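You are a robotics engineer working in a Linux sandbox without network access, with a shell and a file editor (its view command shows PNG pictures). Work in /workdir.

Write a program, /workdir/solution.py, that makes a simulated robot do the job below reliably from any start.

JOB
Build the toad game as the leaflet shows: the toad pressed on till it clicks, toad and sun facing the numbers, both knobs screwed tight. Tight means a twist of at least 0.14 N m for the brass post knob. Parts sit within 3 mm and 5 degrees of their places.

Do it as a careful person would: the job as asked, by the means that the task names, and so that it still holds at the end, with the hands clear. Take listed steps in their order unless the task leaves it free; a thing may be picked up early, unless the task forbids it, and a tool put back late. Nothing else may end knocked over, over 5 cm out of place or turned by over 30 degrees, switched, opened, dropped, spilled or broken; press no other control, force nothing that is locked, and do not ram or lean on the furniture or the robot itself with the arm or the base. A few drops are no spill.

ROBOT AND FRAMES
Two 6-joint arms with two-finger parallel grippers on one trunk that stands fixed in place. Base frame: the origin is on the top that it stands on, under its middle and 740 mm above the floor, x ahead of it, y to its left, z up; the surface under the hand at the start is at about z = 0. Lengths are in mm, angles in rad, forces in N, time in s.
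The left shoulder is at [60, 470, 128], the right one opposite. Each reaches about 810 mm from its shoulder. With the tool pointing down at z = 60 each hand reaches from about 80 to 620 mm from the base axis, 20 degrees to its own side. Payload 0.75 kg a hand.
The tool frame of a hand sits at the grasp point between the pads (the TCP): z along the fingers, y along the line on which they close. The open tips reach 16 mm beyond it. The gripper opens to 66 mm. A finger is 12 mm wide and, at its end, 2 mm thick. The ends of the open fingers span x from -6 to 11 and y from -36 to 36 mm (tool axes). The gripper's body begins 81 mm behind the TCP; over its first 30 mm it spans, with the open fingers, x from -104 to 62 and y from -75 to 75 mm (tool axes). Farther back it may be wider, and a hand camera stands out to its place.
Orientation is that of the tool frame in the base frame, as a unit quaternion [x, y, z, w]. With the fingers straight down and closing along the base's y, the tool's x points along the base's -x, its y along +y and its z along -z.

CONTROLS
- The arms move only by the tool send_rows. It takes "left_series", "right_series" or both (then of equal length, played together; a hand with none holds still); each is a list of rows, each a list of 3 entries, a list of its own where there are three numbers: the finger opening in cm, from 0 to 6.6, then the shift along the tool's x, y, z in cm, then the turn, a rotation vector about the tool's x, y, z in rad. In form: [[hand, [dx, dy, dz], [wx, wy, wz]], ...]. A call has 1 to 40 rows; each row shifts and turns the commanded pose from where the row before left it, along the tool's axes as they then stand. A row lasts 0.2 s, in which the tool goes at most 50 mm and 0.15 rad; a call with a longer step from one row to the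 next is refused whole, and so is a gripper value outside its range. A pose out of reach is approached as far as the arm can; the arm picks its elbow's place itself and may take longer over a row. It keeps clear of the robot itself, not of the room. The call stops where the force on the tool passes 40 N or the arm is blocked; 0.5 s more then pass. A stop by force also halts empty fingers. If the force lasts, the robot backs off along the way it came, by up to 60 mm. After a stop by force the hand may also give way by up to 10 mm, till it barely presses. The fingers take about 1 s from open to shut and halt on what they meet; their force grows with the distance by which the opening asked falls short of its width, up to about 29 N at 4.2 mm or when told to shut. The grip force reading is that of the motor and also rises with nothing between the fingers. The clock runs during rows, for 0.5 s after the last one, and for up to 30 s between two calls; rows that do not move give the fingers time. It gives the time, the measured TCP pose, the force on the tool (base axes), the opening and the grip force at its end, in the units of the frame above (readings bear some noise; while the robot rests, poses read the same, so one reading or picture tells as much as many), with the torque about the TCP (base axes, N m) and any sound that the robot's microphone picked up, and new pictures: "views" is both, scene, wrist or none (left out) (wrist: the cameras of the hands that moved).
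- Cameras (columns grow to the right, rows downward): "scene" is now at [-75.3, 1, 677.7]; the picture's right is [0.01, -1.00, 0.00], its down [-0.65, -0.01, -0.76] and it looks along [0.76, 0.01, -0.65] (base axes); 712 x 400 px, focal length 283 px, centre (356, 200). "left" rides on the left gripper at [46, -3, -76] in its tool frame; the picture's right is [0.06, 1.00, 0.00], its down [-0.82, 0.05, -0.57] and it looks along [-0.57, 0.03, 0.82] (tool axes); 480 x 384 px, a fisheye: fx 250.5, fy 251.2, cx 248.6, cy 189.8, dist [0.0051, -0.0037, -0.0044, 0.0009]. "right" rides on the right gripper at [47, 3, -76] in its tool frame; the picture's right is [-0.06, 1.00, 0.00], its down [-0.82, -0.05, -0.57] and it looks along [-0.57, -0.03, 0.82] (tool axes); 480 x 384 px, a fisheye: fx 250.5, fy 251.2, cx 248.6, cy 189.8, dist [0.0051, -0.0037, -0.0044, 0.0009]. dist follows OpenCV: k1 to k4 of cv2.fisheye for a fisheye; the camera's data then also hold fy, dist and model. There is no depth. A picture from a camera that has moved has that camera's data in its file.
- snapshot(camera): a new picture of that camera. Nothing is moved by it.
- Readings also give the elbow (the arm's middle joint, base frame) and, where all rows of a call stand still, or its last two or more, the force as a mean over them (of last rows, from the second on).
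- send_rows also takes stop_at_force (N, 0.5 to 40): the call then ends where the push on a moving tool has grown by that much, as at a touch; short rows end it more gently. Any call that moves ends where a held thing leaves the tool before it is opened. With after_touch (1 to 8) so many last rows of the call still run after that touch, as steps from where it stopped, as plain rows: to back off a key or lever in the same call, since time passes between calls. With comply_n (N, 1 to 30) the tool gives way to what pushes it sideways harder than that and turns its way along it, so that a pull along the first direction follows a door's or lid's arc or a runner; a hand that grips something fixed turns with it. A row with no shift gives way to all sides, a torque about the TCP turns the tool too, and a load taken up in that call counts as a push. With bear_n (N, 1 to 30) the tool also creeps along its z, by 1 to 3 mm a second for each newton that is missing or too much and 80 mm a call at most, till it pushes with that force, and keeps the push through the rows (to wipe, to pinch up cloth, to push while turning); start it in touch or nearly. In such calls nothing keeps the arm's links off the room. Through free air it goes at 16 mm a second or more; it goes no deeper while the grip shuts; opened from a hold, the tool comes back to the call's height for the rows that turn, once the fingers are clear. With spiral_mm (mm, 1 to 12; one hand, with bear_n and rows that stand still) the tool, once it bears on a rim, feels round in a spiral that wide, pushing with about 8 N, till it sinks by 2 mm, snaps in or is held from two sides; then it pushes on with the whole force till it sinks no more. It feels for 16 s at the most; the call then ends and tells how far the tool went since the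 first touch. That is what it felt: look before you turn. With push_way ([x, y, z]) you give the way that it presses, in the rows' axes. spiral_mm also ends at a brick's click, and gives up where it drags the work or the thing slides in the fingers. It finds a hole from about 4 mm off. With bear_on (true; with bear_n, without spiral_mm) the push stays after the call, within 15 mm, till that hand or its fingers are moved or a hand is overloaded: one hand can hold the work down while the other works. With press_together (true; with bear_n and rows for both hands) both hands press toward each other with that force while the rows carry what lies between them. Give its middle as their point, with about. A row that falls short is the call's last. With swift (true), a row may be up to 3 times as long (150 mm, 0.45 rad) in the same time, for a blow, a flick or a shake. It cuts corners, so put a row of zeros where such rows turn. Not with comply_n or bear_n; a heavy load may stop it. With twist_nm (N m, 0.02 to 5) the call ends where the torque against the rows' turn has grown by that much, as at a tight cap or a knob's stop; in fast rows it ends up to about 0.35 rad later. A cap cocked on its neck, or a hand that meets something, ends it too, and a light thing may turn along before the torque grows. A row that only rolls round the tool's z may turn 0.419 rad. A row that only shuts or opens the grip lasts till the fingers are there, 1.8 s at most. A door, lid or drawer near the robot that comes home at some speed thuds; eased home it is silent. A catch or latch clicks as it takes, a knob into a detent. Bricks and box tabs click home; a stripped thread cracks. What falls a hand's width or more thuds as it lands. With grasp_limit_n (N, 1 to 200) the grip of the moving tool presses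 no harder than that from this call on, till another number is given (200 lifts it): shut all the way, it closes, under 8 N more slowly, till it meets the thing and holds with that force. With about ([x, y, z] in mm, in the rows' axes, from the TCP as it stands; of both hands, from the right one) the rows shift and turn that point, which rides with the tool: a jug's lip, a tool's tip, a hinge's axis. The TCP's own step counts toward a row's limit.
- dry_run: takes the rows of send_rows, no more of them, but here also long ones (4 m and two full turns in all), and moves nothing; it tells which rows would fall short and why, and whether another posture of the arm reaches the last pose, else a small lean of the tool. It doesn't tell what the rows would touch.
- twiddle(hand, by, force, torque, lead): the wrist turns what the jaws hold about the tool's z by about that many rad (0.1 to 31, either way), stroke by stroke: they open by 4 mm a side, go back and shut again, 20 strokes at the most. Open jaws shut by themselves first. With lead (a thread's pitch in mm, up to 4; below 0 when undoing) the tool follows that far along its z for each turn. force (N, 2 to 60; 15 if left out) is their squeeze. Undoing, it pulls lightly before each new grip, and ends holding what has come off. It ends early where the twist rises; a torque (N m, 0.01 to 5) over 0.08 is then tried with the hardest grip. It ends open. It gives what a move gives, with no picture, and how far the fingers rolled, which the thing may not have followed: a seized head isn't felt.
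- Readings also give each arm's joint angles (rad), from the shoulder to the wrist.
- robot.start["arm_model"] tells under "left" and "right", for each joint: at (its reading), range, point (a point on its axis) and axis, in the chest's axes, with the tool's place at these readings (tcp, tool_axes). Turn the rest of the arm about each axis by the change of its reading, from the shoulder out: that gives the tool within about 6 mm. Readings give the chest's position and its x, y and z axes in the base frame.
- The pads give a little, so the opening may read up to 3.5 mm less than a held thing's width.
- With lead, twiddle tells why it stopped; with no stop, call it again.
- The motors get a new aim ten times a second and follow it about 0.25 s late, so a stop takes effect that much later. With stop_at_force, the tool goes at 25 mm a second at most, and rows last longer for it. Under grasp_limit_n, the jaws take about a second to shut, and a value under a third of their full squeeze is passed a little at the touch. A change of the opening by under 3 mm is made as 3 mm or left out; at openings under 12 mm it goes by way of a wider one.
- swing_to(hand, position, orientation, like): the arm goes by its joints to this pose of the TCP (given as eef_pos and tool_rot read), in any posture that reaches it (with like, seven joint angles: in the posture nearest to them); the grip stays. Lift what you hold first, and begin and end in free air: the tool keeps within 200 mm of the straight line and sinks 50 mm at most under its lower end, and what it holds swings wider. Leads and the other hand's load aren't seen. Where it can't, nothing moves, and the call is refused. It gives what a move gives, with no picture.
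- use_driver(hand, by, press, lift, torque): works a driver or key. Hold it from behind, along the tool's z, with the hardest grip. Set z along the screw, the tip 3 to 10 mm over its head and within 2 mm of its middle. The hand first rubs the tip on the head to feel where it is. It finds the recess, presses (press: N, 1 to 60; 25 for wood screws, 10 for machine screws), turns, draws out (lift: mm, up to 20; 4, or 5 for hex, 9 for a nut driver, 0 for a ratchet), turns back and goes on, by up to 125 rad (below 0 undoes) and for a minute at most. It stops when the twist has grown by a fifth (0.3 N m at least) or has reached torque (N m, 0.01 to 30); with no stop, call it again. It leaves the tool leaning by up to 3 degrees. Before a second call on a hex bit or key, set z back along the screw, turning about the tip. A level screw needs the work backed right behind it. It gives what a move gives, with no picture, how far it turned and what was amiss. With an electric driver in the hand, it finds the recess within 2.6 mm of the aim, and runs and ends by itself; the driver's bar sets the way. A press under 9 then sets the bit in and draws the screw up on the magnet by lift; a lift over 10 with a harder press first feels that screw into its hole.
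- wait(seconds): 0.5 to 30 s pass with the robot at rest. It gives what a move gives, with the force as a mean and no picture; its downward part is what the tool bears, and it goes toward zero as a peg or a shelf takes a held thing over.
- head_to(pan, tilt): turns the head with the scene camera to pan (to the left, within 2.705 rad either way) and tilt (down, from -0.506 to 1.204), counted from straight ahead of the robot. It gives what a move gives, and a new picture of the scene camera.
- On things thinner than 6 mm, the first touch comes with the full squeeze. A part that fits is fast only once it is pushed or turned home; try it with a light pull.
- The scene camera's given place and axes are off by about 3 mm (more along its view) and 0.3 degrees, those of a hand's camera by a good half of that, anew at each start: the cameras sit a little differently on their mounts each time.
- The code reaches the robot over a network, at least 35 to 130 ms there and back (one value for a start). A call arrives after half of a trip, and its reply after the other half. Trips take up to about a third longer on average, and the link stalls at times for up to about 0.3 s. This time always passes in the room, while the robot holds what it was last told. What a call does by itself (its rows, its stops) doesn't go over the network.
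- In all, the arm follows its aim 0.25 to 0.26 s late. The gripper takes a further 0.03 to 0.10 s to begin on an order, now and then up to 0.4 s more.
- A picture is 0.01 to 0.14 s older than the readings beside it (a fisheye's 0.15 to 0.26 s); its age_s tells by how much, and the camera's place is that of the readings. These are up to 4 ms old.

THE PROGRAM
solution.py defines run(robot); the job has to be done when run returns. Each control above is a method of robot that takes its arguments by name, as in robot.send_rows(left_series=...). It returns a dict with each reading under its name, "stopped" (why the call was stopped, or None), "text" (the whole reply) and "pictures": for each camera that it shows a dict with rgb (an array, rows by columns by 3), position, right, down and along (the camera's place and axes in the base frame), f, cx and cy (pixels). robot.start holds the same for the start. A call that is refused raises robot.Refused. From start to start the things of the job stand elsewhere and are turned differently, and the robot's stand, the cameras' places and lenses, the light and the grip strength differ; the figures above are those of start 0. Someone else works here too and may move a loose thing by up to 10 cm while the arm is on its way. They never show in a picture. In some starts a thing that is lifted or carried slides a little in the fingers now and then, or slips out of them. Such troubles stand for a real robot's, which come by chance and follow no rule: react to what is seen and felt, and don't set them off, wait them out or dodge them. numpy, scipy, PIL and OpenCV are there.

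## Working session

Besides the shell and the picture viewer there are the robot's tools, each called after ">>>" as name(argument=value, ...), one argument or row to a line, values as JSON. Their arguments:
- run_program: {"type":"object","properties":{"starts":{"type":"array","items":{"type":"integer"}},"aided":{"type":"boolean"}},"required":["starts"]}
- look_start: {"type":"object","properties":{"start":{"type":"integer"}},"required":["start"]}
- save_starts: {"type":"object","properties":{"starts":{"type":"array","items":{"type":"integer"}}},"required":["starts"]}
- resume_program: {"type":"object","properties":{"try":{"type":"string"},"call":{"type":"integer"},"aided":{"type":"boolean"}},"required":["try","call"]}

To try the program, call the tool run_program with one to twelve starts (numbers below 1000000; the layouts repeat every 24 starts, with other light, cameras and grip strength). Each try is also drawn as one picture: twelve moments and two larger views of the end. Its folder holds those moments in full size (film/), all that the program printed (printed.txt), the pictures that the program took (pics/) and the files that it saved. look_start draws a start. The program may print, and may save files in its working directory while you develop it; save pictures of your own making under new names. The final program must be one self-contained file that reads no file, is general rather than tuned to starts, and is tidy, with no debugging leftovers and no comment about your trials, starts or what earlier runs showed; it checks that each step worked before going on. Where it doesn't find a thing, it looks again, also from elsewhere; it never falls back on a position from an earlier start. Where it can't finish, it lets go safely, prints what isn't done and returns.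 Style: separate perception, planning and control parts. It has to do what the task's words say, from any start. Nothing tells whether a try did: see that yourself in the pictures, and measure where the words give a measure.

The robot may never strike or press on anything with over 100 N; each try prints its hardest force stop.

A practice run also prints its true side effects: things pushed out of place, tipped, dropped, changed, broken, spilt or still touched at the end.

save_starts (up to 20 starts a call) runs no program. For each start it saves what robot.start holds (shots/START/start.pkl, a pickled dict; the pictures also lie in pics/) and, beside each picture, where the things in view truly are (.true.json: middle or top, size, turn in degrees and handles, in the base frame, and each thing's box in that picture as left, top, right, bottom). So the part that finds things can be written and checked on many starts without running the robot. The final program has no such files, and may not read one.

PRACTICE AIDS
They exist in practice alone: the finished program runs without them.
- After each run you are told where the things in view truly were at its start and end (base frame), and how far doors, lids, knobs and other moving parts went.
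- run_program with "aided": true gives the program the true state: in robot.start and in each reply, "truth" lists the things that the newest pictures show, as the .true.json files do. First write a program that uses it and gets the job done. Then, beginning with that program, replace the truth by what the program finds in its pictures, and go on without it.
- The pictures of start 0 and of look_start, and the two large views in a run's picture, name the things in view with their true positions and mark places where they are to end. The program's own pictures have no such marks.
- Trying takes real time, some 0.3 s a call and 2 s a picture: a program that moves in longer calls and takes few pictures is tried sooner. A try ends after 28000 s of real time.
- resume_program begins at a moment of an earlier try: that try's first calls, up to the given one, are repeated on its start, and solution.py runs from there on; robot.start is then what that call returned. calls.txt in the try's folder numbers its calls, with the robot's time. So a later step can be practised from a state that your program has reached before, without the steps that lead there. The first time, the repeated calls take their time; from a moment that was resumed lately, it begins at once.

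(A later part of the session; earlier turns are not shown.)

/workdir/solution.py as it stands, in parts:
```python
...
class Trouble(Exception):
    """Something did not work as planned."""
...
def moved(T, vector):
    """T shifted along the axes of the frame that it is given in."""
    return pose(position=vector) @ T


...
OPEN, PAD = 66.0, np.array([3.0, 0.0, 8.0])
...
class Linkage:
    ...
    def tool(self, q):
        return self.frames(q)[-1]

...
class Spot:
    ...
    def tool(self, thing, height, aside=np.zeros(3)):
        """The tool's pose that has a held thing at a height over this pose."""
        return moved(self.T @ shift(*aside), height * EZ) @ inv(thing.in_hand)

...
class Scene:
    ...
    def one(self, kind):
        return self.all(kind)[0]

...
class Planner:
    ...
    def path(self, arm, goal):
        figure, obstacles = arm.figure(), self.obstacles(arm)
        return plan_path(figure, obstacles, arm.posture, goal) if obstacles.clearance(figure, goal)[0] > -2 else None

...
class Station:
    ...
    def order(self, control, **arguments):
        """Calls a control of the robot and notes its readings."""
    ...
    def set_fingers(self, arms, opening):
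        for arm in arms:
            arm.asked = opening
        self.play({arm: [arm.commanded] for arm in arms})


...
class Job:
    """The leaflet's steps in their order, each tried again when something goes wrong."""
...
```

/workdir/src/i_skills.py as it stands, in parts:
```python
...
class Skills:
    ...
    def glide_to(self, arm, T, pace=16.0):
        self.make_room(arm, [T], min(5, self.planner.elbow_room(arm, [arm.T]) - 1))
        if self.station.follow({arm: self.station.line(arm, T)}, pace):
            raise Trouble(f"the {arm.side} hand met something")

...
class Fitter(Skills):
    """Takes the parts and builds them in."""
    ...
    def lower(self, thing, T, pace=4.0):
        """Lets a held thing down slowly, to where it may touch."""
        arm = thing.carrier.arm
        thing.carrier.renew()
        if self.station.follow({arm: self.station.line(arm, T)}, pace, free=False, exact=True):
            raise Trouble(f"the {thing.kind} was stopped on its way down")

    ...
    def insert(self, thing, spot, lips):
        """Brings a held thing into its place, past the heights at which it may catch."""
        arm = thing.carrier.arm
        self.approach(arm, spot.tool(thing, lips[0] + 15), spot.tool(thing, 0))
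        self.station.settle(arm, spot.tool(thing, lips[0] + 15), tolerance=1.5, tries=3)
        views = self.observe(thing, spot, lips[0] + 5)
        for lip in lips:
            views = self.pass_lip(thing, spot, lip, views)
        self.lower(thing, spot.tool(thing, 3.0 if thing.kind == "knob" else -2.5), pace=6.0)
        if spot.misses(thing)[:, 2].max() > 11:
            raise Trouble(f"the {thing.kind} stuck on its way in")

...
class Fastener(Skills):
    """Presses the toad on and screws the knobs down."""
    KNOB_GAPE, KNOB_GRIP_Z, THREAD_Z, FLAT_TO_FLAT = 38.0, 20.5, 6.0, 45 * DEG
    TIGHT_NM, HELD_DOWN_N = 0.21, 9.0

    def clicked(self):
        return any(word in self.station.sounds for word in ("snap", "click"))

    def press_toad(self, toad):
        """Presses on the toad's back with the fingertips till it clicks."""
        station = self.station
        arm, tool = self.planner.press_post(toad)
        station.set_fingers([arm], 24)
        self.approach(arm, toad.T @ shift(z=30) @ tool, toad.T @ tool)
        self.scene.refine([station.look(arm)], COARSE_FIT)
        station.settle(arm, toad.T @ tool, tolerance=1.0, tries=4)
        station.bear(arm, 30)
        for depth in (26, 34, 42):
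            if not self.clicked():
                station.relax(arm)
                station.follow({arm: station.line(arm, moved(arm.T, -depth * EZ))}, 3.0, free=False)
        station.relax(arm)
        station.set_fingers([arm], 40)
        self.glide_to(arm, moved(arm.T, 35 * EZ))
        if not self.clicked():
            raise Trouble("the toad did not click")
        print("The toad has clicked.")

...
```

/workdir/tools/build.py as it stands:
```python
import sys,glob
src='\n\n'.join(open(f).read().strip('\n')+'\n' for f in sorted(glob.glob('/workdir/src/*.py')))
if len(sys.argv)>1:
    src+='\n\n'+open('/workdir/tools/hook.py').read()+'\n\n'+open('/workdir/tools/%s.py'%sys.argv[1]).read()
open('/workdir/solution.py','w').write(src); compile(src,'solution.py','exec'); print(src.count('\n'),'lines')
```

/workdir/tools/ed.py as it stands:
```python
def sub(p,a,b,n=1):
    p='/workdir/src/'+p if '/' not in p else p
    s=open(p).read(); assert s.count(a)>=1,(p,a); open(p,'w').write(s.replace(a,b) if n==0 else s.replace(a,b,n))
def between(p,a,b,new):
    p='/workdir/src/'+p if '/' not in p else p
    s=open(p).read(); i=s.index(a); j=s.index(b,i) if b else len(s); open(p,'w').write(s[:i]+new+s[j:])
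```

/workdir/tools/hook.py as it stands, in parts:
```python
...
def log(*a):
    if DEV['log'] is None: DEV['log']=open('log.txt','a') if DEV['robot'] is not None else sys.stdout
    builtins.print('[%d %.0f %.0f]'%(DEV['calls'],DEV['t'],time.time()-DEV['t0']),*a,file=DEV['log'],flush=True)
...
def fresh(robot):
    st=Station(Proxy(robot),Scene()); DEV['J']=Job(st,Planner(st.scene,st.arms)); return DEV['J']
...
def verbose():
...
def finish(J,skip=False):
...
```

```bash
cd /workdir && python3 - <<'E'
import sys; sys.path.insert(0,'tools')
from ed import *
sub('i_skills.py','''        self.lower(thing, spot.tool(thing, 3.0 if thing.kind == "knob" else -2.5), pace=6.0)
''','''        home = spot.tool(thing, 3.0 if thing.kind == "knob" else -2.5)
        if thing.kind == "wheel":  # Its play in the forks makes up for that of the deck in the cabinet.
            home = moved(home, 0.7 * (self.scene.one("cabinet").T - spot.base.T)[:3, 3] * (1, 1, 0))
        self.lower(thing, home, pace=6.0)
''')
sub('i_skills.py','''    TIGHT_NM, HELD_DOWN_N = 0.21, 9.0

''','''    TIGHT_NM, HELD_DOWN_N = 0.21, 9.0

    def __init__(self, station, planner):
        super().__init__(station, planner)
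        self.vain_presses = 0

''')
sub('i_skills.py','''        """Presses on the toad's back with the fingertips till it clicks."""''','''        """Presses on the toad's back with the fingertips till it clicks; harder, once that has failed twice."""''')
sub('i_skills.py','''        for depth in (26, 34, 42):
''','''        for depth in (26, 34, 42) if self.vain_presses >= 2 else ():
''')
sub('i_skills.py','''        if not self.clicked():
            raise Trouble("the toad did not click")
''','''        if not self.clicked():
            self.vain_presses += 1
            raise Trouble("the toad did not click")
''')
E
cat tools/x_full.py; cat > tools/x_drop.py <<'E'
verbose(); Job.ATTEMPTS=8
PLANS=[('divider','toad','side board'),('deck','bridge','sun board'),('divider','wheel','knob'),('toad','sun board','side board'),('deck','wheel','side board'),('bridge','knob','sun board')]
DROP={}
_lift=Fitter.lift
def lift_and_drop(s,arm):
    _lift(s,arm); th=arm.load
    if th.kind in DROP['kinds']:
        DROP['kinds'].remove(th.kind); r=DROP['rng']; d=np.r_[r.uniform(-14,14,2),r.uniform(0,15)]
        log('DROP',th.kind,np.round(d)); s.glide_to(arm,moved(arm.T,d)); s.station.set_fingers([arm],min(arm.opening+10,OPEN))
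        s.station.order('wait',seconds=1.0); s.station.set_fingers([arm],0)
        log('DROP not noticed',arm.opening)
Fitter.lift=lift_and_drop
@guarded
def run(robot):
    seed=int(abs(np.sum(robot.start['left_joint angles'])*1e3+robot.start['left_eef_pos'][0]*10)); DROP['rng']=np.random.default_rng(seed)
    DROP['kinds']=list(PLANS[seed%6]); print('drops',DROP['kinds'])
    finish(fresh(robot))
E
(python3 tools/sim.py 7 2>&1 | sed 's/!!Built in: [a-z ]*\.//g' | cut -c1-600); python3 tools/build.py x_drop && python3 -c "import ast;ast.parse(open('solution.py').read())"
```

```text
verbose(); Job.ATTEMPTS=8
@guarded
def run(robot): finish(fresh(robot))
7 [430.  12.] pull16/c16 pull16/c23 divi:L  divi:L  deck:R  knob:R knob:L toad:R !!The toad has clicked.  whee:R  brid:L  brid:L  sun :L  side:L  side:L side:Rh  knob:R !!The knob stands a twist of 0.30 N m. !!The knob stands a twist of 0.30 N m.  knob:L !!The knob stands a twist of 0.30 N m. !!The knob stands a twist of 0.30 N m.  | calls 768 pics 227 t 1155 cpu 55 
3124 lines
```

>>> run_program(
  starts=[295,296,297,298,301,303],
  aided=true,
)

```text
start 295: the program ran to its end; ended at 2220 s after 1377 calls; force stops 0; side effects: none; picture: runs/064_start295/film.png
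truly, at the start (base frame, mm): toad game cabinet middle [555.0, -2.0, 59.0], turned 160.0 degrees; cream sun board middle [398.0, 305.0, 58.0], turned 90.0 degrees; red side board middle [444.0, 305.0, 32.0], turned 90.0 degrees; red side board middle [490.0, 305.0, 32.0], turned 90.0 degrees; pale divider middle [536.0, 305.0, 28.0], turned 90.0 degrees; pale divider middle [582.0, 305.0, 28.0], turned 90.0 degrees; green deck middle [456.0, -281.0, 40.0], turned 90.0 degrees; yellow paddle wheel middle [632.0, -341.0, 16.0], turned -59.0 degrees; chrome bridge middle [635.0, 245.0, 23.0], turned 90.0 degrees; chrome bridge middle [681.0, 400.0, 18.0], turned -90.0 degrees; brass toad middle [604.0, -199.0, 34.0], turned 90.0 degrees; brass post knob middle [576.0, -381.0, 14.0], turned 90.0 degrees; brass post knob middle [516.0, -442.0, 9.0], turned 95.0 degrees; toad game leaflet middle [201.0, -95.0, 133.0], turned 94.0 degrees; grey parts tray middle [506.0, -281.0, 12.0], turned 90.0 degrees
truly, at the end (base frame, mm): toad game cabinet middle [422.0, 11.0, 59.0], turned 90.0 degrees; cream sun board middle [323.0, 12.0, 119.0], turned 90.0 degrees; red side board middle [423.0, 134.0, 93.0], turned 0.0 degrees; red side board middle [421.0, -111.0, 93.0], turned 0.0 degrees; green deck middle [423.0, 12.0, 75.0], turned 90.0 degrees; yellow paddle wheel middle [468.0, 12.0, 84.0], turned 90.0 degrees; chrome bridge middle [468.0, -58.0, 84.0], turned -90.0 degrees; chrome bridge middle [468.0, 82.0, 84.0], turned -90.0 degrees; brass toad middle [397.0, 12.0, 95.0], turned 90.0 degrees; brass post knob middle [322.0, 136.0, 115.0], turned 179.0 degrees; brass post knob middle [321.0, -113.0, 115.0], turned -166.0 degrees; grey parts tray middle [523.0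, 321.0, 10.0], turned 90.0 degrees; grey parts tray middle [505.0, -286.0, 12.0], turned 90.0 degrees; toad game leaflet middle [201.0, -95.0, 133.0], turned 94.0 degrees
8 3050]   true knob [322.0, 136.0, 115.0] 179.0 0 [106.0, 125.0] believed (329.7 138.8 106.0 | -0.0 0.0 89.7) [330. 139. 115.]
[1339 2168 3050]   true knob [321.0, -113.0, 116.0] -146.0 0 [107.0, 126.0] believed (328.4 -110.5 109.1 | -0.0 -0.0 -135.3) [ 328. -110.  118.]
[1344 2175 3057] fingers 0 [24.5]
[1348 2184 3079] stroke False 2.2 False
[1348 2184 3079]   true knob [322.0, 136.0, 115.0] 179.0 0 [106.0, 125.0] believed (329.4 138.6 106.0 | -0.0 0.0 89.7) [329. 139. 115.]
[1348 2184 3079]   true knob [321.0, -113.0, 116.0] -55.0 0 [106.0, 125.0] believed (328.0 -110.6 108.2 | -0.0 0.0 -135.3) [ 328. -111.  118.]
[1353 2191 3085] fingers 0 [24.5]
[1355 2196 3097] REPLY send_rows stopped in row 15 (right hand): the torque grew by the amount asked; the commanded pose is now the measured one | ["right joints allow a turn about the tool's z of: [3.491, -2.443]", 'stopped in row 15 (right hand): the torque grew by the amount asked; the commanded pose is now the measured one']
[1358 2198 3102] PRINT The knob stands a twist of 0.21 N m.
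[1358] The knob stands a twist of 0.21 N m.
[1358 2198 3102] tighten True 0.21
[1360 2200 3105] stroke True 1.8 False
[1360 2200 3105]   true knob [322.0, 136.0, 115.0] 179.0 0 [106.0, 125.0] believed (329.4 138.6 106.0 | -0.0 0.0 89.7) [329. 139. 115.]
[1360 2200 3105]   true knob [321.0, -113.0, 115.0] -164.0 0 [106.0, 125.0] believed (328.3 -110.7 107.8 | -0.0 -0.0 -135.3) [ 328. -111.  117.]
[1365 2204 3110] fingers 0 [24.6]
[1367 2207 3114] REPLY send_rows stopped in row 4 (right hand): the torque grew by the amount asked; the commanded pose is now the measured one | ["right joints allow a turn about the tool's z of: [4.363, -1.745]", 'stopped in row 4 (right hand): the torque grew by the amount asked; the commanded pose is now the measured one']
[1371 2210 3121] PRINT The knob stands a twist of 0.27 N m.
[1371] The knob stands a twist of 0.27 N m.
[1371 2210 3121] tighten True 0.27
[1373 2212 3123] stroke True 1.0 True
[1373 2212 3123]   true knob [322.0, 136.0, 115.0] 179.0 0 [106.0, 125.0] believed (329.1 138.3 106.0 | -0.0 0.0 89.7) [329. 138. 115.]
[1373 2212 3123]   true knob [321.0, -113.0, 115.0] -166.0 0 [106.0, 125.0] believed (327.9 -110.9 107.0 | -0.0 -0.0 -135.3) [ 328. -111.  116.]
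[1376 2215 3125] PRINT Built in: knob.
[1376] Built in: knob.
[1376 2215 3125] ===== clear_hands ()
[1376 2215 3125] CHECKPOINT
[1377 2220 3129] PRINT open {} calls 1377 t 2220 real 3129
[1377] open {} calls 1377 t 2220 real 3129

start 296: the program ran to its end; ended at 467 s after 250 calls; force stops 0; side effects: none; picture: runs/064_start296/film.png
truly, at the start (base frame, mm): toad game cabinet middle [452.0, -42.0, 59.0], turned -159.0 degrees; cream sun board middle [348.0, 255.0, 58.0], turned 90.0 degrees; red side board middle [394.0, 255.0, 32.0], turned 90.0 degrees; red side board middle [440.0, 255.0, 32.0], turned 90.0 degrees; pale divider middle [486.0, 255.0, 28.0], turned 90.0 degrees; pale divider middle [532.0, 255.0, 28.0], turned 90.0 degrees; green deck middle [420.0, -345.0, 40.0], turned 90.0 degrees; yellow paddle wheel middle [585.0, -323.0, 16.0], turned 151.0 degrees; chrome bridge middle [585.0, 195.0, 23.0], turned 90.0 degrees; chrome bridge middle [628.0, 336.0, 22.0], turned -37.0 degrees; brass toad middle [569.0, -263.0, 34.0], turned 90.0 degrees; brass post knob middle [497.0, -503.0, 9.0], turned -28.0 degrees; brass post knob middle [585.0, -410.0, 14.0], turned 90.0 degrees; toad game leaflet middle [163.0, -29.0, 133.0], turned 90.0 degrees; grey parts tray middle [470.0, 255.0, 10.0], turned 90.0 degrees; grey parts tray middle [470.0, -345.0, 12.0], turned 90.0 degrees
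truly, at the end (base frame, mm): toad game cabinet middle [425.0, -47.0, 59.0], turned 91.0 degrees; cream sun board middle [350.0, 260.0, 58.0], turned 91.0 degrees; red side board middle [396.0, 260.0, 32.0], turned 91.0 degrees; red side board middle [442.0, 260.0, 32.0], turned 91.0 degrees; pale divider middle [473.0, 268.0, 19.0], turned 91.0 degrees; pale divider middle [425.0, -12.0, 33.0], turned -179.0 degrees; green deck middle [420.0, -345.0, 40.0], turned 90.0 degrees; yellow paddle wheel middle [585.0, -323.0, 16.0], turned 151.0 degrees; chrome bridge middle [587.0, 201.0, 23.0], turned 90.0 degrees; chrome bridge middle [629.0, 340.0, 22.0], turned -42.0 degrees; brass toad middle [569.0, -263.0, 34.0], turned 90.0 degrees; brass post knob middle [497.0, -503.0, 9.0], turned -28.0 degrees; brass post knob middle [585.0, -410.0, 14.0], turned 90.0 degrees; grey parts tray middle [470.0, -345.0, 12.0], turned 90.0 degrees; grey parts tray middle [473.0, 264.0, 10.0], turned 91.0 degrees
0.0 | -0.0 -0.0 179.9) None
[242 443 662] PRINT Trouble: no hand gets at the divider.
[242] Trouble: no hand gets at the divider.
[243 443 664] table [('cabinet', 0.92), ('deck tray', 0.93), ('leaflet', 0.61), ('board tray', 0.94)]
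[243 443 664] ROUTE divider left fit inf pad[-60   0  34] lean75 w6 (430.1 -86.2 10.0 | -0.0 -0.0 179.9) None
[243 443 664] PRINT Trouble: no hand gets at the divider.
[243] Trouble: no hand gets at the divider.
[244 443 666] table [('cabinet', 0.92), ('deck tray', 0.93), ('leaflet', 0.62), ('board tray', 0.94)]
[244 443 666] ROUTE divider left fit inf pad[-60   0  34] lean75 w6 (430.0 -86.2 10.0 | -0.0 -0.0 179.9) None
[244 443 667] PRINT Trouble: no hand gets at the divider.
[244] Trouble: no hand gets at the divider.
[245 443 669] table [('cabinet', 0.92), ('deck tray', 0.93), ('leaflet', 0.62), ('board tray', 0.94)]
[245 443 669] ROUTE divider left fit inf pad[-60   0  34] lean75 w6 (429.9 -86.2 10.0 | -0.0 -0.0 179.9) None
[245 443 669] PRINT Trouble: no hand gets at the divider.
[245] Trouble: no hand gets at the divider.
[246 443 671] table [('cabinet', 0.93), ('deck tray', 0.93), ('leaflet', 0.62), ('board tray', 0.94)]
[246 443 671] ROUTE divider left fit inf pad[-60   0  34] lean75 w6 (429.8 -86.2 10.0 | -0.0 -0.0 179.9) None
[246 443 672] PRINT Trouble: no hand gets at the divider.
[246] Trouble: no hand gets at the divider.
[247 443 674] table [('cabinet', 0.92), ('deck tray', 0.93), ('leaflet', 0.62), ('board tray', 0.94)]
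[247 443 674] ROUTE divider left fit inf pad[-60   0  34] lean75 w6 (429.8 -86.2 10.0 | -0.0 -0.0 179.9) None
[247 443 674] PRINT Trouble: no hand gets at the divider.
[247] Trouble: no hand gets at the divider.
[248 443 676] table [('cabinet', 0.92), ('deck tray', 0.93), ('leaflet', 0.63), ('board tray', 0.94)]
[248 443 676] ROUTE divider left fit inf pad[-60   0  34] lean75 w6 (429.7 -86.2 10.0 | -0.0 -0.0 179.9) None
[248 443 677] PRINT Trouble: no hand gets at the divider.
[248] Trouble: no hand gets at the divider.
[248 443 677] PRINT Stopped there were too many troubles with one step
[248] Stopped there were too many troubles with one step
[248 443 677] ===== clear_hands ()
[248 443 677] CHECKPOINT
[250 467 686] PRINT open {'divider': 1, 'deck': 1, 'toad': 1, 'wheel': 1, 'bridge': 2, 'sun board': 1, 'side board': 2, 'knob': 2} calls 250 t 467 real 686
[250] open {'divider': 1, 'deck': 1, 'toad': 1, 'wheel': 1, 'bridge': 2, 'sun board': 1, 'side board': 2, 'knob': 2} calls 250 t 467 real 686

start 297: the program ran to its end; ended at 2070 s after 1337 calls; force stops 0; side effects: none; picture: runs/064_start297/film.png
truly, at the start (base frame, mm): toad game cabinet middle [480.0, 74.0, 59.0], turned -178.0 degrees; cream sun board middle [405.0, 382.0, 58.0], turned 86.0 degrees; red side board middle [451.0, 378.0, 32.0], turned 86.0 degrees; red side board middle [497.0, 375.0, 32.0], turned 86.0 degrees; pale divider middle [543.0, 371.0, 28.0], turned 86.0 degrees; pale divider middle [589.0, 368.0, 28.0], turned 86.0 degrees; green deck middle [494.0, -232.0, 40.0], turned 87.0 degrees; yellow paddle wheel middle [639.0, -240.0, 16.0], turned 87.0 degrees; chrome bridge middle [637.0, 304.0, 23.0], turned 86.0 degrees; chrome bridge middle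 [643.0, 450.0, 23.0], turned -124.0 degrees; brass toad middle [647.0, -158.0, 34.0], turned 87.0 degrees; brass post knob middle [638.0, -400.0, 9.0], turned -13.0 degrees; brass post knob middle [466.0, -403.0, 9.0], turned -165.0 degrees; toad game leaflet middle [194.0, -55.0, 133.0], turned 96.0 degrees; grey parts tray middle [544.0, -235.0, 12.0], turned 87.0 degrees; grey parts tray middle [527.0, 372.0, 10.0], turned 86.0 degrees
truly, at the end (base frame, mm): toad game cabinet middle [429.0, 68.0, 59.0], turned 90.0 degrees; cream sun board middle [329.0, 68.0, 119.0], turned 90.0 degrees; red side board middle [428.0, 190.0, 93.0], turned -180.0 degrees; red side board middle [428.0, -54.0, 93.0], turned 0.0 degrees; pale divider middle [428.0, 104.0, 33.0], turned -180.0 degrees; pale divider middle [428.0, 33.0, 33.0], turned -180.0 degrees; green deck middle [430.0, 69.0, 75.0], turned 90.0 degrees; yellow paddle wheel middle [474.0, 70.0, 84.0], turned -90.0 degrees; chrome bridge middle [475.0, -1.0, 84.0], turned 90.0 degrees; chrome bridge middle [475.0, 139.0, 84.0], turned 90.0 degrees; brass toad middle [403.0, 69.0, 95.0], turned 90.0 degrees; brass post knob middle [328.0, 192.0, 115.0], turned 107.0 degrees; brass post knob middle [328.0, -57.0, 115.0], turned -99.0 degrees; grey parts tray middle [526.0, 373.0, 10.0], turned 86.0 degrees; grey parts tray middle [543.0, -237.0, 12.0], turned 88.0 degrees
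 stroke False 2.7 False
[1297 2016 2820]   true knob [329.0, -57.0, 115.0] -99.0 0 [106.0, 125.0] believed (329.5 -56.4 106.0 | -0.0 -0.0 60.3) [329. -56. 115.]
[1297 2016 2820]   true knob [328.0, 192.0, 116.0] 117.0 0 [107.0, 126.0] believed (328.2 192.7 108.7 | -0.0 -0.0 90.3) [328. 193. 118.]
[1303 2023 2827] fingers 0 [24.6]
[1307 2035 2855] stroke False 1.8 False
[1307 2035 2855]   true knob [328.0, -57.0, 115.0] -99.0 0 [106.0, 125.0] believed (329.4 -56.3 106.0 | -0.0 -0.0 60.3) [329. -56. 115.]
[1307 2035 2855]   true knob [328.0, 192.0, 116.0] -155.0 0 [106.0, 125.0] believed (328.2 192.8 107.8 | -0.0 0.0 90.3) [328. 193. 117.]
[1311 2041 2861] fingers 0 [24.8]
[1313 2045 2872] REPLY send_rows stopped in row 13 (left hand): the torque grew by the amount asked; the commanded pose is now the measured one | ["left joints allow a turn about the tool's z of: [3.84, -2.094]", 'stopped in row 13 (left hand): the torque grew by the amount asked; the commanded pose is now the measured one']
[1318 2049 2882] PRINT The knob stands a twist of 0.26 N m.
[1318] The knob stands a twist of 0.26 N m.
[1318 2049 2882] tighten True 0.26
[1320 2051 2885] stroke True 1.1 False
[1320 2051 2885]   true knob [328.0, -57.0, 115.0] -99.0 0 [106.0, 125.0] believed (329.4 -56.1 106.0 | -0.0 -0.0 60.3) [329. -56. 115.]
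[1320 2051 2885]   true knob [328.0, 192.0, 115.0] 110.0 0 [106.0, 125.0] believed (328.1 192.9 107.1 | -0.0 -0.0 90.3) [328. 193. 116.]
[1325 2056 2890] fingers 0 [24.6]
[1327 2058 2895] REPLY send_rows stopped in row 5 (left hand): the torque grew by the amount asked; the commanded pose is now the measured one | ["left joints allow a turn about the tool's z of: [4.538, -1.396]", 'stopped in row 5 (left hand): the torque grew by the amount asked; the commanded pose is now the measured one']
[1331 2062 2902] PRINT The knob stands a twist of 0.24 N m.
[1331] The knob stands a twist of 0.24 N m.
[1331 2062 2902] tighten True 0.24
[1333 2063 2906] stroke True 1.9 True
[1333 2063 2906]   true knob [328.0, -57.0, 115.0] -99.0 0 [106.0, 125.0] believed (329.2 -56.0 106.0 | -0.0 -0.0 60.4) [329. -56. 115.]
[1333 2063 2906]   true knob [328.0, 192.0, 115.0] 107.0 0 [106.0, 125.0] believed (327.5 193.1 107.9 | -0.0 -0.0 90.4) [328. 193. 117.]
[1336 2067 2908] PRINT Built in: knob.
[1336] Built in: knob.
[1336 2067 2908] ===== clear_hands ()
[1336 2067 2908] CHECKPOINT
[1337 2070 2910] PRINT open {} calls 1337 t 2070 real 2910
[1337] open {} calls 1337 t 2070 real 2910

start 298: the program ran to its end; ended at 2107 s after 1373 calls; force stops 0; side effects: none; picture: runs/064_start298/film.png
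truly, at the start (base frame, mm): toad game cabinet middle [471.0, 37.0, 59.0], turned 177.0 degrees; cream sun board middle [413.0, 345.0, 58.0], turned 84.0 degrees; red side board middle [458.0, 340.0, 32.0], turned 84.0 degrees; red side board middle [504.0, 335.0, 32.0], turned 84.0 degrees; pale divider middle [550.0, 330.0, 28.0], turned 84.0 degrees; pale divider middle [595.0, 325.0, 28.0], turned 84.0 degrees; green deck middle [446.0, -231.0, 40.0], turned 88.0 degrees; yellow paddle wheel middle [594.0, -278.0, 16.0], turned -179.0 degrees; chrome bridge middle [641.0, 259.0, 23.0], turned 84.0 degrees; chrome bridge middle [678.0, 342.0, 22.0], turned -24.0 degrees; brass toad middle [598.0, -154.0, 34.0], turned 88.0 degrees; brass post knob middle [613.0, -404.0, 9.0], turned 81.0 degrees; brass post knob middle [560.0, -404.0, 9.0], turned 16.0 degrees; toad game leaflet middle [200.0, 82.0, 133.0], turned 94.0 degrees; grey parts tray middle [496.0, -233.0, 12.0], turned 88.0 degrees; grey parts tray middle [534.0, 332.0, 10.0], turned 84.0 degrees
truly, at the end (base frame, mm): toad game cabinet middle [422.0, 47.0, 59.0], turned 89.0 degrees; cream sun board middle [323.0, 49.0, 119.0], turned 89.0 degrees; red side board middle [424.0, 168.0, 93.0], turned 179.0 degrees; red side board middle [419.0, -75.0, 93.0], turned -1.0 degrees; pale divider middle [422.0, 82.0, 33.0], turned 179.0 degrees; pale divider middle [420.0, 12.0, 33.0], turned 179.0 degrees; green deck middle [423.0, 46.0, 75.0], turned 89.0 degrees; yellow paddle wheel middle [468.0, 47.0, 84.0], turned -91.0 degrees; chrome bridge middle [469.0, 115.0, 84.0], turned 89.0 degrees; chrome bridge middle [466.0, -24.0, 84.0], turned -91.0 degrees; brass toad middle [396.0, 47.0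, 95.0], turned 89.0 degrees; brass post knob middle [323.0, 173.0, 115.0], turned -32.0 degrees; brass post knob middle [319.0, -76.0, 115.0], turned -33.0 degrees; grey parts tray middle [544.0, 351.0, 10.0], turned 83.0 degrees; grey parts tray middle [489.0, -258.0, 12.0], turned 91.0 degrees; toad game leaflet middle [200.0, 82.0, 133.0], turned 94.0 degrees
alse 2.8 False
[1332 2050 2876]   true knob [319.0, -76.0, 116.0] -9.0 0 [107.0, 126.0] believed (325.6 -73.2 108.8 | -0.0 0.0 -45.6) [326. -73. 118.]
[1332 2050 2876]   true knob [323.0, 173.0, 115.0] -32.0 0 [106.0, 125.0] believed (328.0 176.0 106.0 | -0.0 0.0 -105.6) [328. 176. 115.]
[1337 2056 2882] fingers 0 [24.2]
[1341 2066 2906] stroke False 2.2 False
[1341 2066 2906]   true knob [319.0, -76.0, 116.0] 80.0 0 [106.0, 125.0] believed (325.4 -73.1 108.2 | -0.0 0.0 -45.6) [325. -73. 117.]
[1341 2066 2906]   true knob [323.0, 173.0, 115.0] -32.0 0 [106.0, 125.0] believed (327.8 176.2 106.0 | -0.0 0.0 -105.6) [328. 176. 115.]
[1346 2073 2913] fingers 0 [25.4]
[1348 2078 2925] REPLY send_rows stopped in row 16 (right hand): the torque grew by the amount asked; the commanded pose is now the measured one | ["right joints allow a turn about the tool's z of: [3.491, -2.443]", 'stopped in row 16 (right hand): the torque grew by the amount asked; the commanded pose is now the measured one']
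[1353 2082 2936] PRINT The knob stands a twist of 0.25 N m.
[1353] The knob stands a twist of 0.25 N m.
[1353 2082 2936] tighten True 0.25
[1355 2084 2940] stroke True 1.5 False
[1355 2084 2940]   true knob [319.0, -76.0, 115.0] -31.0 0 [106.0, 125.0] believed (325.4 -73.1 107.5 | -0.0 0.0 -45.6) [325. -73. 117.]
[1355 2084 2940]   true knob [323.0, 173.0, 115.0] -32.0 0 [106.0, 125.0] believed (327.9 176.1 106.0 | -0.0 0.0 -105.6) [328. 176. 115.]
[1361 2090 2947] fingers 0 [24.5]
[1363 2092 2952] REPLY send_rows stopped in row 4 (right hand): the torque grew by the amount asked; the commanded pose is now the measured one | ["right joints allow a turn about the tool's z of: [4.189, -1.745]", 'stopped in row 4 (right hand): the torque grew by the amount asked; the commanded pose is now the measured one']
[1367 2096 2960] PRINT The knob stands a twist of 0.23 N m.
[1367] The knob stands a twist of 0.23 N m.
[1367 2096 2960] tighten True 0.23
[1369 2098 2964] stroke True 0.9 True
[1369 2098 2964]   true knob [319.0, -76.0, 115.0] -33.0 0 [106.0, 125.0] believed (325.3 -73.2 106.9 | -0.0 -0.0 -45.7) [325. -73. 116.]
[1369 2098 2964]   true knob [323.0, 173.0, 115.0] -32.0 0 [106.0, 125.0] believed (328.1 176.0 106.0 | 0.0 0.0 -105.7) [328. 176. 115.]
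[1372 2102 2966] PRINT Built in: knob.
[1372] Built in: knob.
[1372 2102 2966] ===== clear_hands ()
[1372 2102 2966] CHECKPOINT
[1373 2107 2970] PRINT open {} calls 1373 t 2107 real 2970
[1373] open {} calls 1373 t 2107 real 2970

start 301: the program ran to its end; ended at 2089 s after 1464 calls; force stops 0; side effects: none; picture: runs/064_start301/film.png
truly, at the start (base frame, mm): toad game cabinet middle [473.0, -73.0, 59.0], turned 175.0 degrees; cream sun board middle [398.0, 255.0, 58.0], turned 90.0 degrees; red side board middle [444.0, 255.0, 32.0], turned 90.0 degrees; red side board middle [490.0, 255.0, 32.0], turned 90.0 degrees; pale divider middle [536.0, 255.0, 28.0], turned 90.0 degrees; pale divider middle [582.0, 255.0, 28.0], turned 90.0 degrees; green deck middle [489.0, -344.0, 40.0], turned 90.0 degrees; yellow paddle wheel middle [654.0, -345.0, 16.0], turned -114.0 degrees; chrome bridge middle [635.0, 195.0, 23.0], turned 90.0 degrees; chrome bridge middle [683.0, 314.0, 22.0], turned 1.0 degrees; brass toad middle [638.0, -262.0, 34.0], turned 90.0 degrees; brass post knob middle [611.0, -503.0, 9.0], turned 105.0 degrees; brass post knob middle [655.0, -409.0, 14.0], turned 90.0 degrees; toad game leaflet middle [196.0, -2.0, 133.0], turned 93.0 degrees; grey parts tray middle [539.0, -344.0, 12.0], turned 90.0 degrees; grey parts tray middle [520.0, 255.0, 10.0], turned 90.0 degrees
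truly, at the end (base frame, mm): toad game cabinet middle [424.0, -45.0, 59.0], turned 89.0 degrees; cream sun board middle [325.0, -43.0, 119.0], turned 89.0 degrees; red side board middle [425.0, 77.0, 93.0], turned 179.0 degrees; red side board middle [423.0, -167.0, 93.0], turned -1.0 degrees; green deck middle [425.0, -44.0, 75.0], turned 89.0 degrees; yellow paddle wheel middle [469.0, -45.0, 84.0], turned -91.0 degrees; chrome bridge middle [469.0, -114.0, 84.0], turned 90.0 degrees; chrome bridge middle [471.0, 25.0, 84.0], turned -91.0 degrees; brass toad middle [398.0, -43.0, 95.0], turned 89.0 degrees; brass post knob middle [322.0, -168.0, 115.0], turned -171.0 degrees; brass post knob middle [325.0, 81.0, 115.0], turned -148.0 degrees; grey parts tray middle [539.0, -345.0, 12.0], turned 90.0 degrees; grey parts tray middle [521.0, 263.0, 10.0], turned 90.0 degrees

[1420 2034 2871]   true knob [322.0, -168.0, 116.0] -154.0 0 [107.0, 126.0] believed (326.1 -169.6 108.6 | 0.0 -0.0 73.6) [ 326. -170.  118.]
[1420 2034 2871]   true knob [325.0, 81.0, 115.0] -148.0 0 [106.0, 125.0] believed (331.8 79.5 106.0 | 0.0 -0.0 118.6) [332.  80. 115.]
[1426 2041 2877] fingers 0 [25.4]
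[1430 2051 2900] stroke False 1.9 False
[1430 2051 2900]   true knob [322.0, -168.0, 116.0] -65.0 0 [106.0, 125.0] believed (325.8 -169.8 107.9 | 0.0 -0.0 73.6) [ 326. -170.  117.]
[1430 2051 2900]   true knob [325.0, 81.0, 115.0] -148.0 0 [106.0, 125.0] believed (331.7 79.3 106.0 | 0.0 -0.0 118.6) [332.  79. 115.]
[1434 2056 2906] fingers 0 [25.1]
[1436 2062 2918] REPLY send_rows stopped in row 13 (right hand): the torque grew by the amount asked; the commanded pose is now the measured one | ["right joints allow a turn about the tool's z of: [3.665, -2.269]", 'stopped in row 13 (right hand): the torque grew by the amount asked; the commanded pose is now the measured one']
[1445 2068 2935] PRINT The knob stands a twist of 0.27 N m.
[1445] The knob stands a twist of 0.27 N m.
[1445 2068 2935] tighten True 0.27
[1447 2070 2938] stroke True 1.1 False
[1447 2070 2938]   true knob [322.0, -168.0, 115.0] -168.0 0 [106.0, 125.0] believed (325.8 -169.8 107.1 | 0.0 -0.0 73.6) [ 326. -170.  116.]
[1447 2070 2938]   true knob [325.0, 81.0, 115.0] -148.0 0 [106.0, 125.0] believed (331.7 79.4 106.0 | 0.0 -0.0 118.6) [332.  79. 115.]
[1452 2074 2943] fingers 0 [24.5]
[1454 2076 2947] REPLY send_rows stopped in row 4 (right hand): the torque grew by the amount asked; the commanded pose is now the measured one | ["right joints allow a turn about the tool's z of: [4.363, -1.571]", 'stopped in row 4 (right hand): the torque grew by the amount asked; the commanded pose is now the measured one']
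[1458 2080 2955] PRINT The knob stands a twist of 0.27 N m.
[1458] The knob stands a twist of 0.27 N m.
[1458 2080 2955] tighten True 0.27
[1460 2081 2959] stroke True 0.8 True
[1460 2081 2959]   true knob [322.0, -168.0, 115.0] -171.0 0 [106.0, 125.0] believed (325.5 -169.8 106.8 | 0.0 -0.0 73.6) [ 326. -170.  116.]
[1460 2081 2959]   true knob [325.0, 81.0, 115.0] -148.0 0 [106.0, 125.0] believed (331.4 79.3 106.0 | -0.0 -0.0 118.6) [331.  79. 115.]
[1463 2084 2961] PRINT Built in: knob.
[1463] Built in: knob.
[1463 2084 2961] ===== clear_hands ()
[1463 2084 2961] CHECKPOINT
[1464 2089 2965] PRINT open {} calls 1464 t 2089 real 2965
[1464] open {} calls 1464 t 2089 real 2965

start 303: the program ran to its end; ended at 2106 s after 1373 calls; force stops 0; side effects: none; picture: runs/064_start303/film.png
truly, at the start (base frame, mm): toad game cabinet middle [483.0, 47.0, 59.0], turned 16.0 degrees; cream sun board middle [404.0, 351.0, 58.0], turned 91.0 degrees; red side board middle [450.0, 352.0, 32.0], turned 91.0 degrees; red side board middle [496.0, 353.0, 32.0], turned 91.0 degrees; pale divider middle [542.0, 354.0, 28.0], turned 91.0 degrees; pale divider middle [588.0, 355.0, 28.0], turned 91.0 degrees; green deck middle [470.0, -245.0, 40.0], turned 90.0 degrees; yellow paddle wheel middle [540.0, -397.0, 11.0], turned 18.0 degrees; chrome bridge middle [643.0, 296.0, 23.0], turned 91.0 degrees; chrome bridge middle [691.0, 374.0, 22.0], turned 177.0 degrees; brass toad middle [619.0, -163.0, 34.0], turned 90.0 degrees; brass post knob middle [590.0, -345.0, 14.0], turned 90.0 degrees; brass post knob middle [608.0, -293.0, 14.0], turned 55.0 degrees; toad game leaflet middle [200.0, -38.0, 133.0], turned 92.0 degrees; grey parts tray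 middle [520.0, -245.0, 12.0], turned 90.0 degrees
truly, at the end (base frame, mm): toad game cabinet middle [436.0, 55.0, 59.0], turned 91.0 degrees; cream sun board middle [338.0, 53.0, 119.0], turned 91.0 degrees; red side board middle [435.0, 177.0, 93.0], turned 1.0 degrees; red side board middle [439.0, -67.0, 93.0], turned 1.0 degrees; pale divider middle [437.0, 90.0, 33.0], turned -179.0 degrees; green deck middle [437.0, 54.0, 75.0], turned 91.0 degrees; yellow paddle wheel middle [482.0, 54.0, 84.0], turned 91.0 degrees; chrome bridge middle [481.0, 125.0, 84.0], turned 92.0 degrees; chrome bridge middle [483.0, -15.0, 84.0], turned 91.0 degrees; brass toad middle [411.0, 54.0, 95.0], turned 91.0 degrees; brass post knob middle [338.0, -71.0, 115.0], turned 159.0 degrees; brass post knob middle [334.0, 178.0, 115.0], turned 45.0 degrees; grey parts tray middle [524.0, 360.0, 10.0], turned 90.0 degrees; grey parts tray middle [521.0, -249.0, 12.0], turned 90.0 degrees
ed (330.1 -72.8 109.1 | -0.0 0.0 75.7) [330. -73. 118.]
[1331 2050 2897]   true knob [334.0, 178.0, 115.0] 45.0 0 [106.0, 125.0] believed (326.9 176.3 106.0 | -0.0 -0.0 -89.3) [327. 176. 115.]
[1336 2056 2903] fingers 0 [25.2]
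[1340 2067 2930] stroke False 2.3 False
[1340 2067 2930]   true knob [338.0, -71.0, 116.0] -55.0 0 [107.0, 125.0] believed (330.1 -72.8 108.3 | 0.0 0.0 75.7) [330. -73. 118.]
[1340 2067 2930]   true knob [334.0, 178.0, 115.0] 45.0 0 [106.0, 125.0] believed (326.9 176.5 106.0 | -0.0 -0.0 -89.3) [327. 176. 115.]
[1345 2074 2936] fingers 0 [25.2]
[1347 2080 2951] REPLY send_rows stopped in row 19 (right hand): the torque grew by the amount asked; the commanded pose is now the measured one | ["right joints allow a turn about the tool's z of: [2.967, -2.967]", 'hardest press of base, trunk or arm so far: 40 N', 'stopped in row 19 (right hand): the torque grew by the amount asked; the commanded pose is now the measured one']
[1353 2085 2962] PRINT The knob stands a twist of 0.23 N m.
[1353] The knob stands a twist of 0.23 N m.
[1353 2085 2962] tighten True 0.23
[1355 2086 2966] stroke True 1.6 False
[1355 2086 2966]   true knob [338.0, -71.0, 115.0] 161.0 0 [106.0, 125.0] believed (330.2 -72.8 107.6 | 0.0 0.0 75.7) [330. -73. 117.]
[1355 2086 2966]   true knob [334.0, 178.0, 115.0] 45.0 0 [106.0, 125.0] believed (327.0 176.4 106.0 | -0.0 -0.0 -89.3) [327. 176. 115.]
[1361 2092 2971] fingers 0 [24.3]
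[1363 2094 2975] REPLY send_rows stopped in row 3 (right hand): the torque grew by the amount asked; the commanded pose is now the measured one | ["right joints allow a turn about the tool's z of: [3.665, -2.269]", 'hardest press of base, trunk or arm so far: 40 N', 'stopped in row 3 (right hand): the torque grew by the amount asked; the commanded pose is now the measured one']
[1367 2097 2983] PRINT The knob stands a twist of 0.23 N m.
[1367] The knob stands a twist of 0.23 N m.
[1367 2097 2983] tighten True 0.23
[1369 2099 2986] stroke True 0.6 True
[1369 2099 2986]   true knob [338.0, -71.0, 115.0] 159.0 0 [106.0, 125.0] believed (330.4 -72.6 106.6 | 0.0 0.0 75.8) [330. -73. 116.]
[1369 2099 2986]   true knob [334.0, 178.0, 115.0] 45.0 0 [106.0, 125.0] believed (327.1 176.8 106.0 | -0.0 -0.0 -89.2) [327. 177. 115.]
[1372 2102 2988] PRINT Built in: knob.
[1372] Built in: knob.
[1372 2102 2988] ===== clear_hands ()
[1372 2102 2988] CHECKPOINT
[1373 2106 2991] PRINT open {} calls 1373 t 2106 real 2991
[1373] open {} calls 1373 t 2106 real 2991
```

```bash
cd /workdir; ls runs | tail -15; grep -n "DROP\|Trouble" runs/064_*/log.txt | cut -c1-220 | head -80
```

```text
062_start282
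062_start285
062_start286
063_start1001
063_start1002
063_start1003
063_start1004
063_start1005
063_start1006
064_start295
064_start296
064_start297
064_start298
064_start301
064_start303grep: runs/064_*/log.txt: No such file or directory
```

```bash
cd /workdir; grep -c "hardest press" runs/06[0-4]_*/log.txt 2>/dev/null; grep -n "hardest press" runs/064_start303/log.txt | head -2 | cut -c1-600; wc -l src/*.py
```

```text
runs/060_start231/log.txt:0
runs/061_start238/log.txt:0
runs/061_start250/log.txt:0
runs/061_start252/log.txt:0
runs/061_start255/log.txt:0
runs/061_start258/log.txt:0
runs/061_start261/log.txt:0
runs/062_start264/log.txt:0
runs/062_start269/log.txt:0
runs/062_start275/log.txt:0
runs/062_start282/log.txt:0
runs/062_start285/log.txt:0
runs/062_start286/log.txt:3
   300 src/a_geometry.py
   208 src/b_models.py
   390 src/c_vision.py
   374 src/d_scene.py
   149 src/e_kinematics.py
   238 src/f_planner.py
   262 src/g_routes.py
   313 src/h_station.py
   558 src/i_skills.py
   123 src/j_job.py
  2915 totalgrep: runs/064_start303/log.txt: No such file or directory
```

```bash
cd /workdir; ls runs/064_start303 | head -30; ls runs/064_start303 | wc -l; wc runs/064_start303/printed.txt runs/064_start303/calls.txt; cat tools/x_drop.py 2>/dev/null || cat src/x_drop.py; grep -n "hardest press" runs/062_start286/log.txt | cut -c1-700
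```

```text
c0.pkl
c1034.pkl
c105.pkl
c1194.pkl
c1372.pkl
c217.pkl
c326.pkl
c403.pkl
c44.pkl
c498.pkl
c633.pkl
c747.pkl
c799.pkl
c850.pkl
c912.pkl
c964.pkl
calls.txt
film
film.png
pics
printed.txt
solution.py
v003.pkl
v003.png
v007.pkl
v007.png
v011.pkl
v011.png
v015.pkl
v015.png
606
  607  9520 51743 runs/064_start303/printed.txt
 1373  5492 29275 runs/064_start303/calls.txt
 1980 15012 81018 total
verbose(); Job.ATTEMPTS=8
PLANS=[('divider','toad','side board'),('deck','bridge','sun board'),('divider','wheel','knob'),('toad','sun board','side board'),('deck','wheel','side board'),('bridge','knob','sun board')]
DROP={}
_lift=Fitter.lift
def lift_and_drop(s,arm):
    _lift(s,arm); th=arm.load
    if th.kind in DROP['kinds']:
        DROP['kinds'].remove(th.kind); r=DROP['rng']; d=np.r_[r.uniform(-14,14,2),r.uniform(0,15)]
        log('DROP',th.kind,np.round(d)); s.glide_to(arm,moved(arm.T,d)); s.station.set_fingers([arm],min(arm.opening+10,OPEN))
        s.station.order('wait',seconds=1.0); s.station.set_fingers([arm],0)
        log('DROP not noticed',arm.opening)
Fitter.lift=lift_and_drop
@guarded
def run(robot):
    seed=int(abs(np.sum(robot.start['left_joint angles'])*1e3+robot.start['left_eef_pos'][0]*10)); DROP['rng']=np.random.default_rng(seed)
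    DROP['kinds']=list(PLANS[seed%6]); print('drops',DROP['kinds'])
    finish(fresh(robot))
463:[1096 1710 2626] REPLY send_rows stopped in row 14 (right hand): the arm was blocked (hand on something outside); the commanded pose is now the measured one | ["right joints allow a turn about the tool's z of: [3.665, -2.443]", 'the right wrist leant on something, up to 47 N', 'hardest press of base, trunk or arm so far: 46 N', 'stops so far: 1', 'stopped in row 14 (right hand): the arm was blocked (hand on something outside); the commanded pose is now the measured one']
514:[1242 1923 2928] REPLY send_rows stopped in row 17 (left hand): the torque grew by the amount asked; the commanded pose is now the measured one | ["left joints allow a turn about the tool's z of: [3.491, -2.443]", 'hardest press of base, trunk or arm so far: 46 N', 'stops so far: 1', 'stopped in row 17 (left hand): the torque grew by the amount asked; the commanded pose is now the measured one']
520:[1257 1937 2952] REPLY send_rows stopped in row 3 (left hand): the torque grew by the amount asked; the commanded pose is now the measured one | ["left joints allow a turn about the tool's z of: [4.189, -1.745]", 'hardest press of base, trunk or arm so far: 46 N', 'stops so far: 1', 'stopped in row 3 (left hand): the torque grew by the amount asked; the commanded pose is now the measured one']
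```

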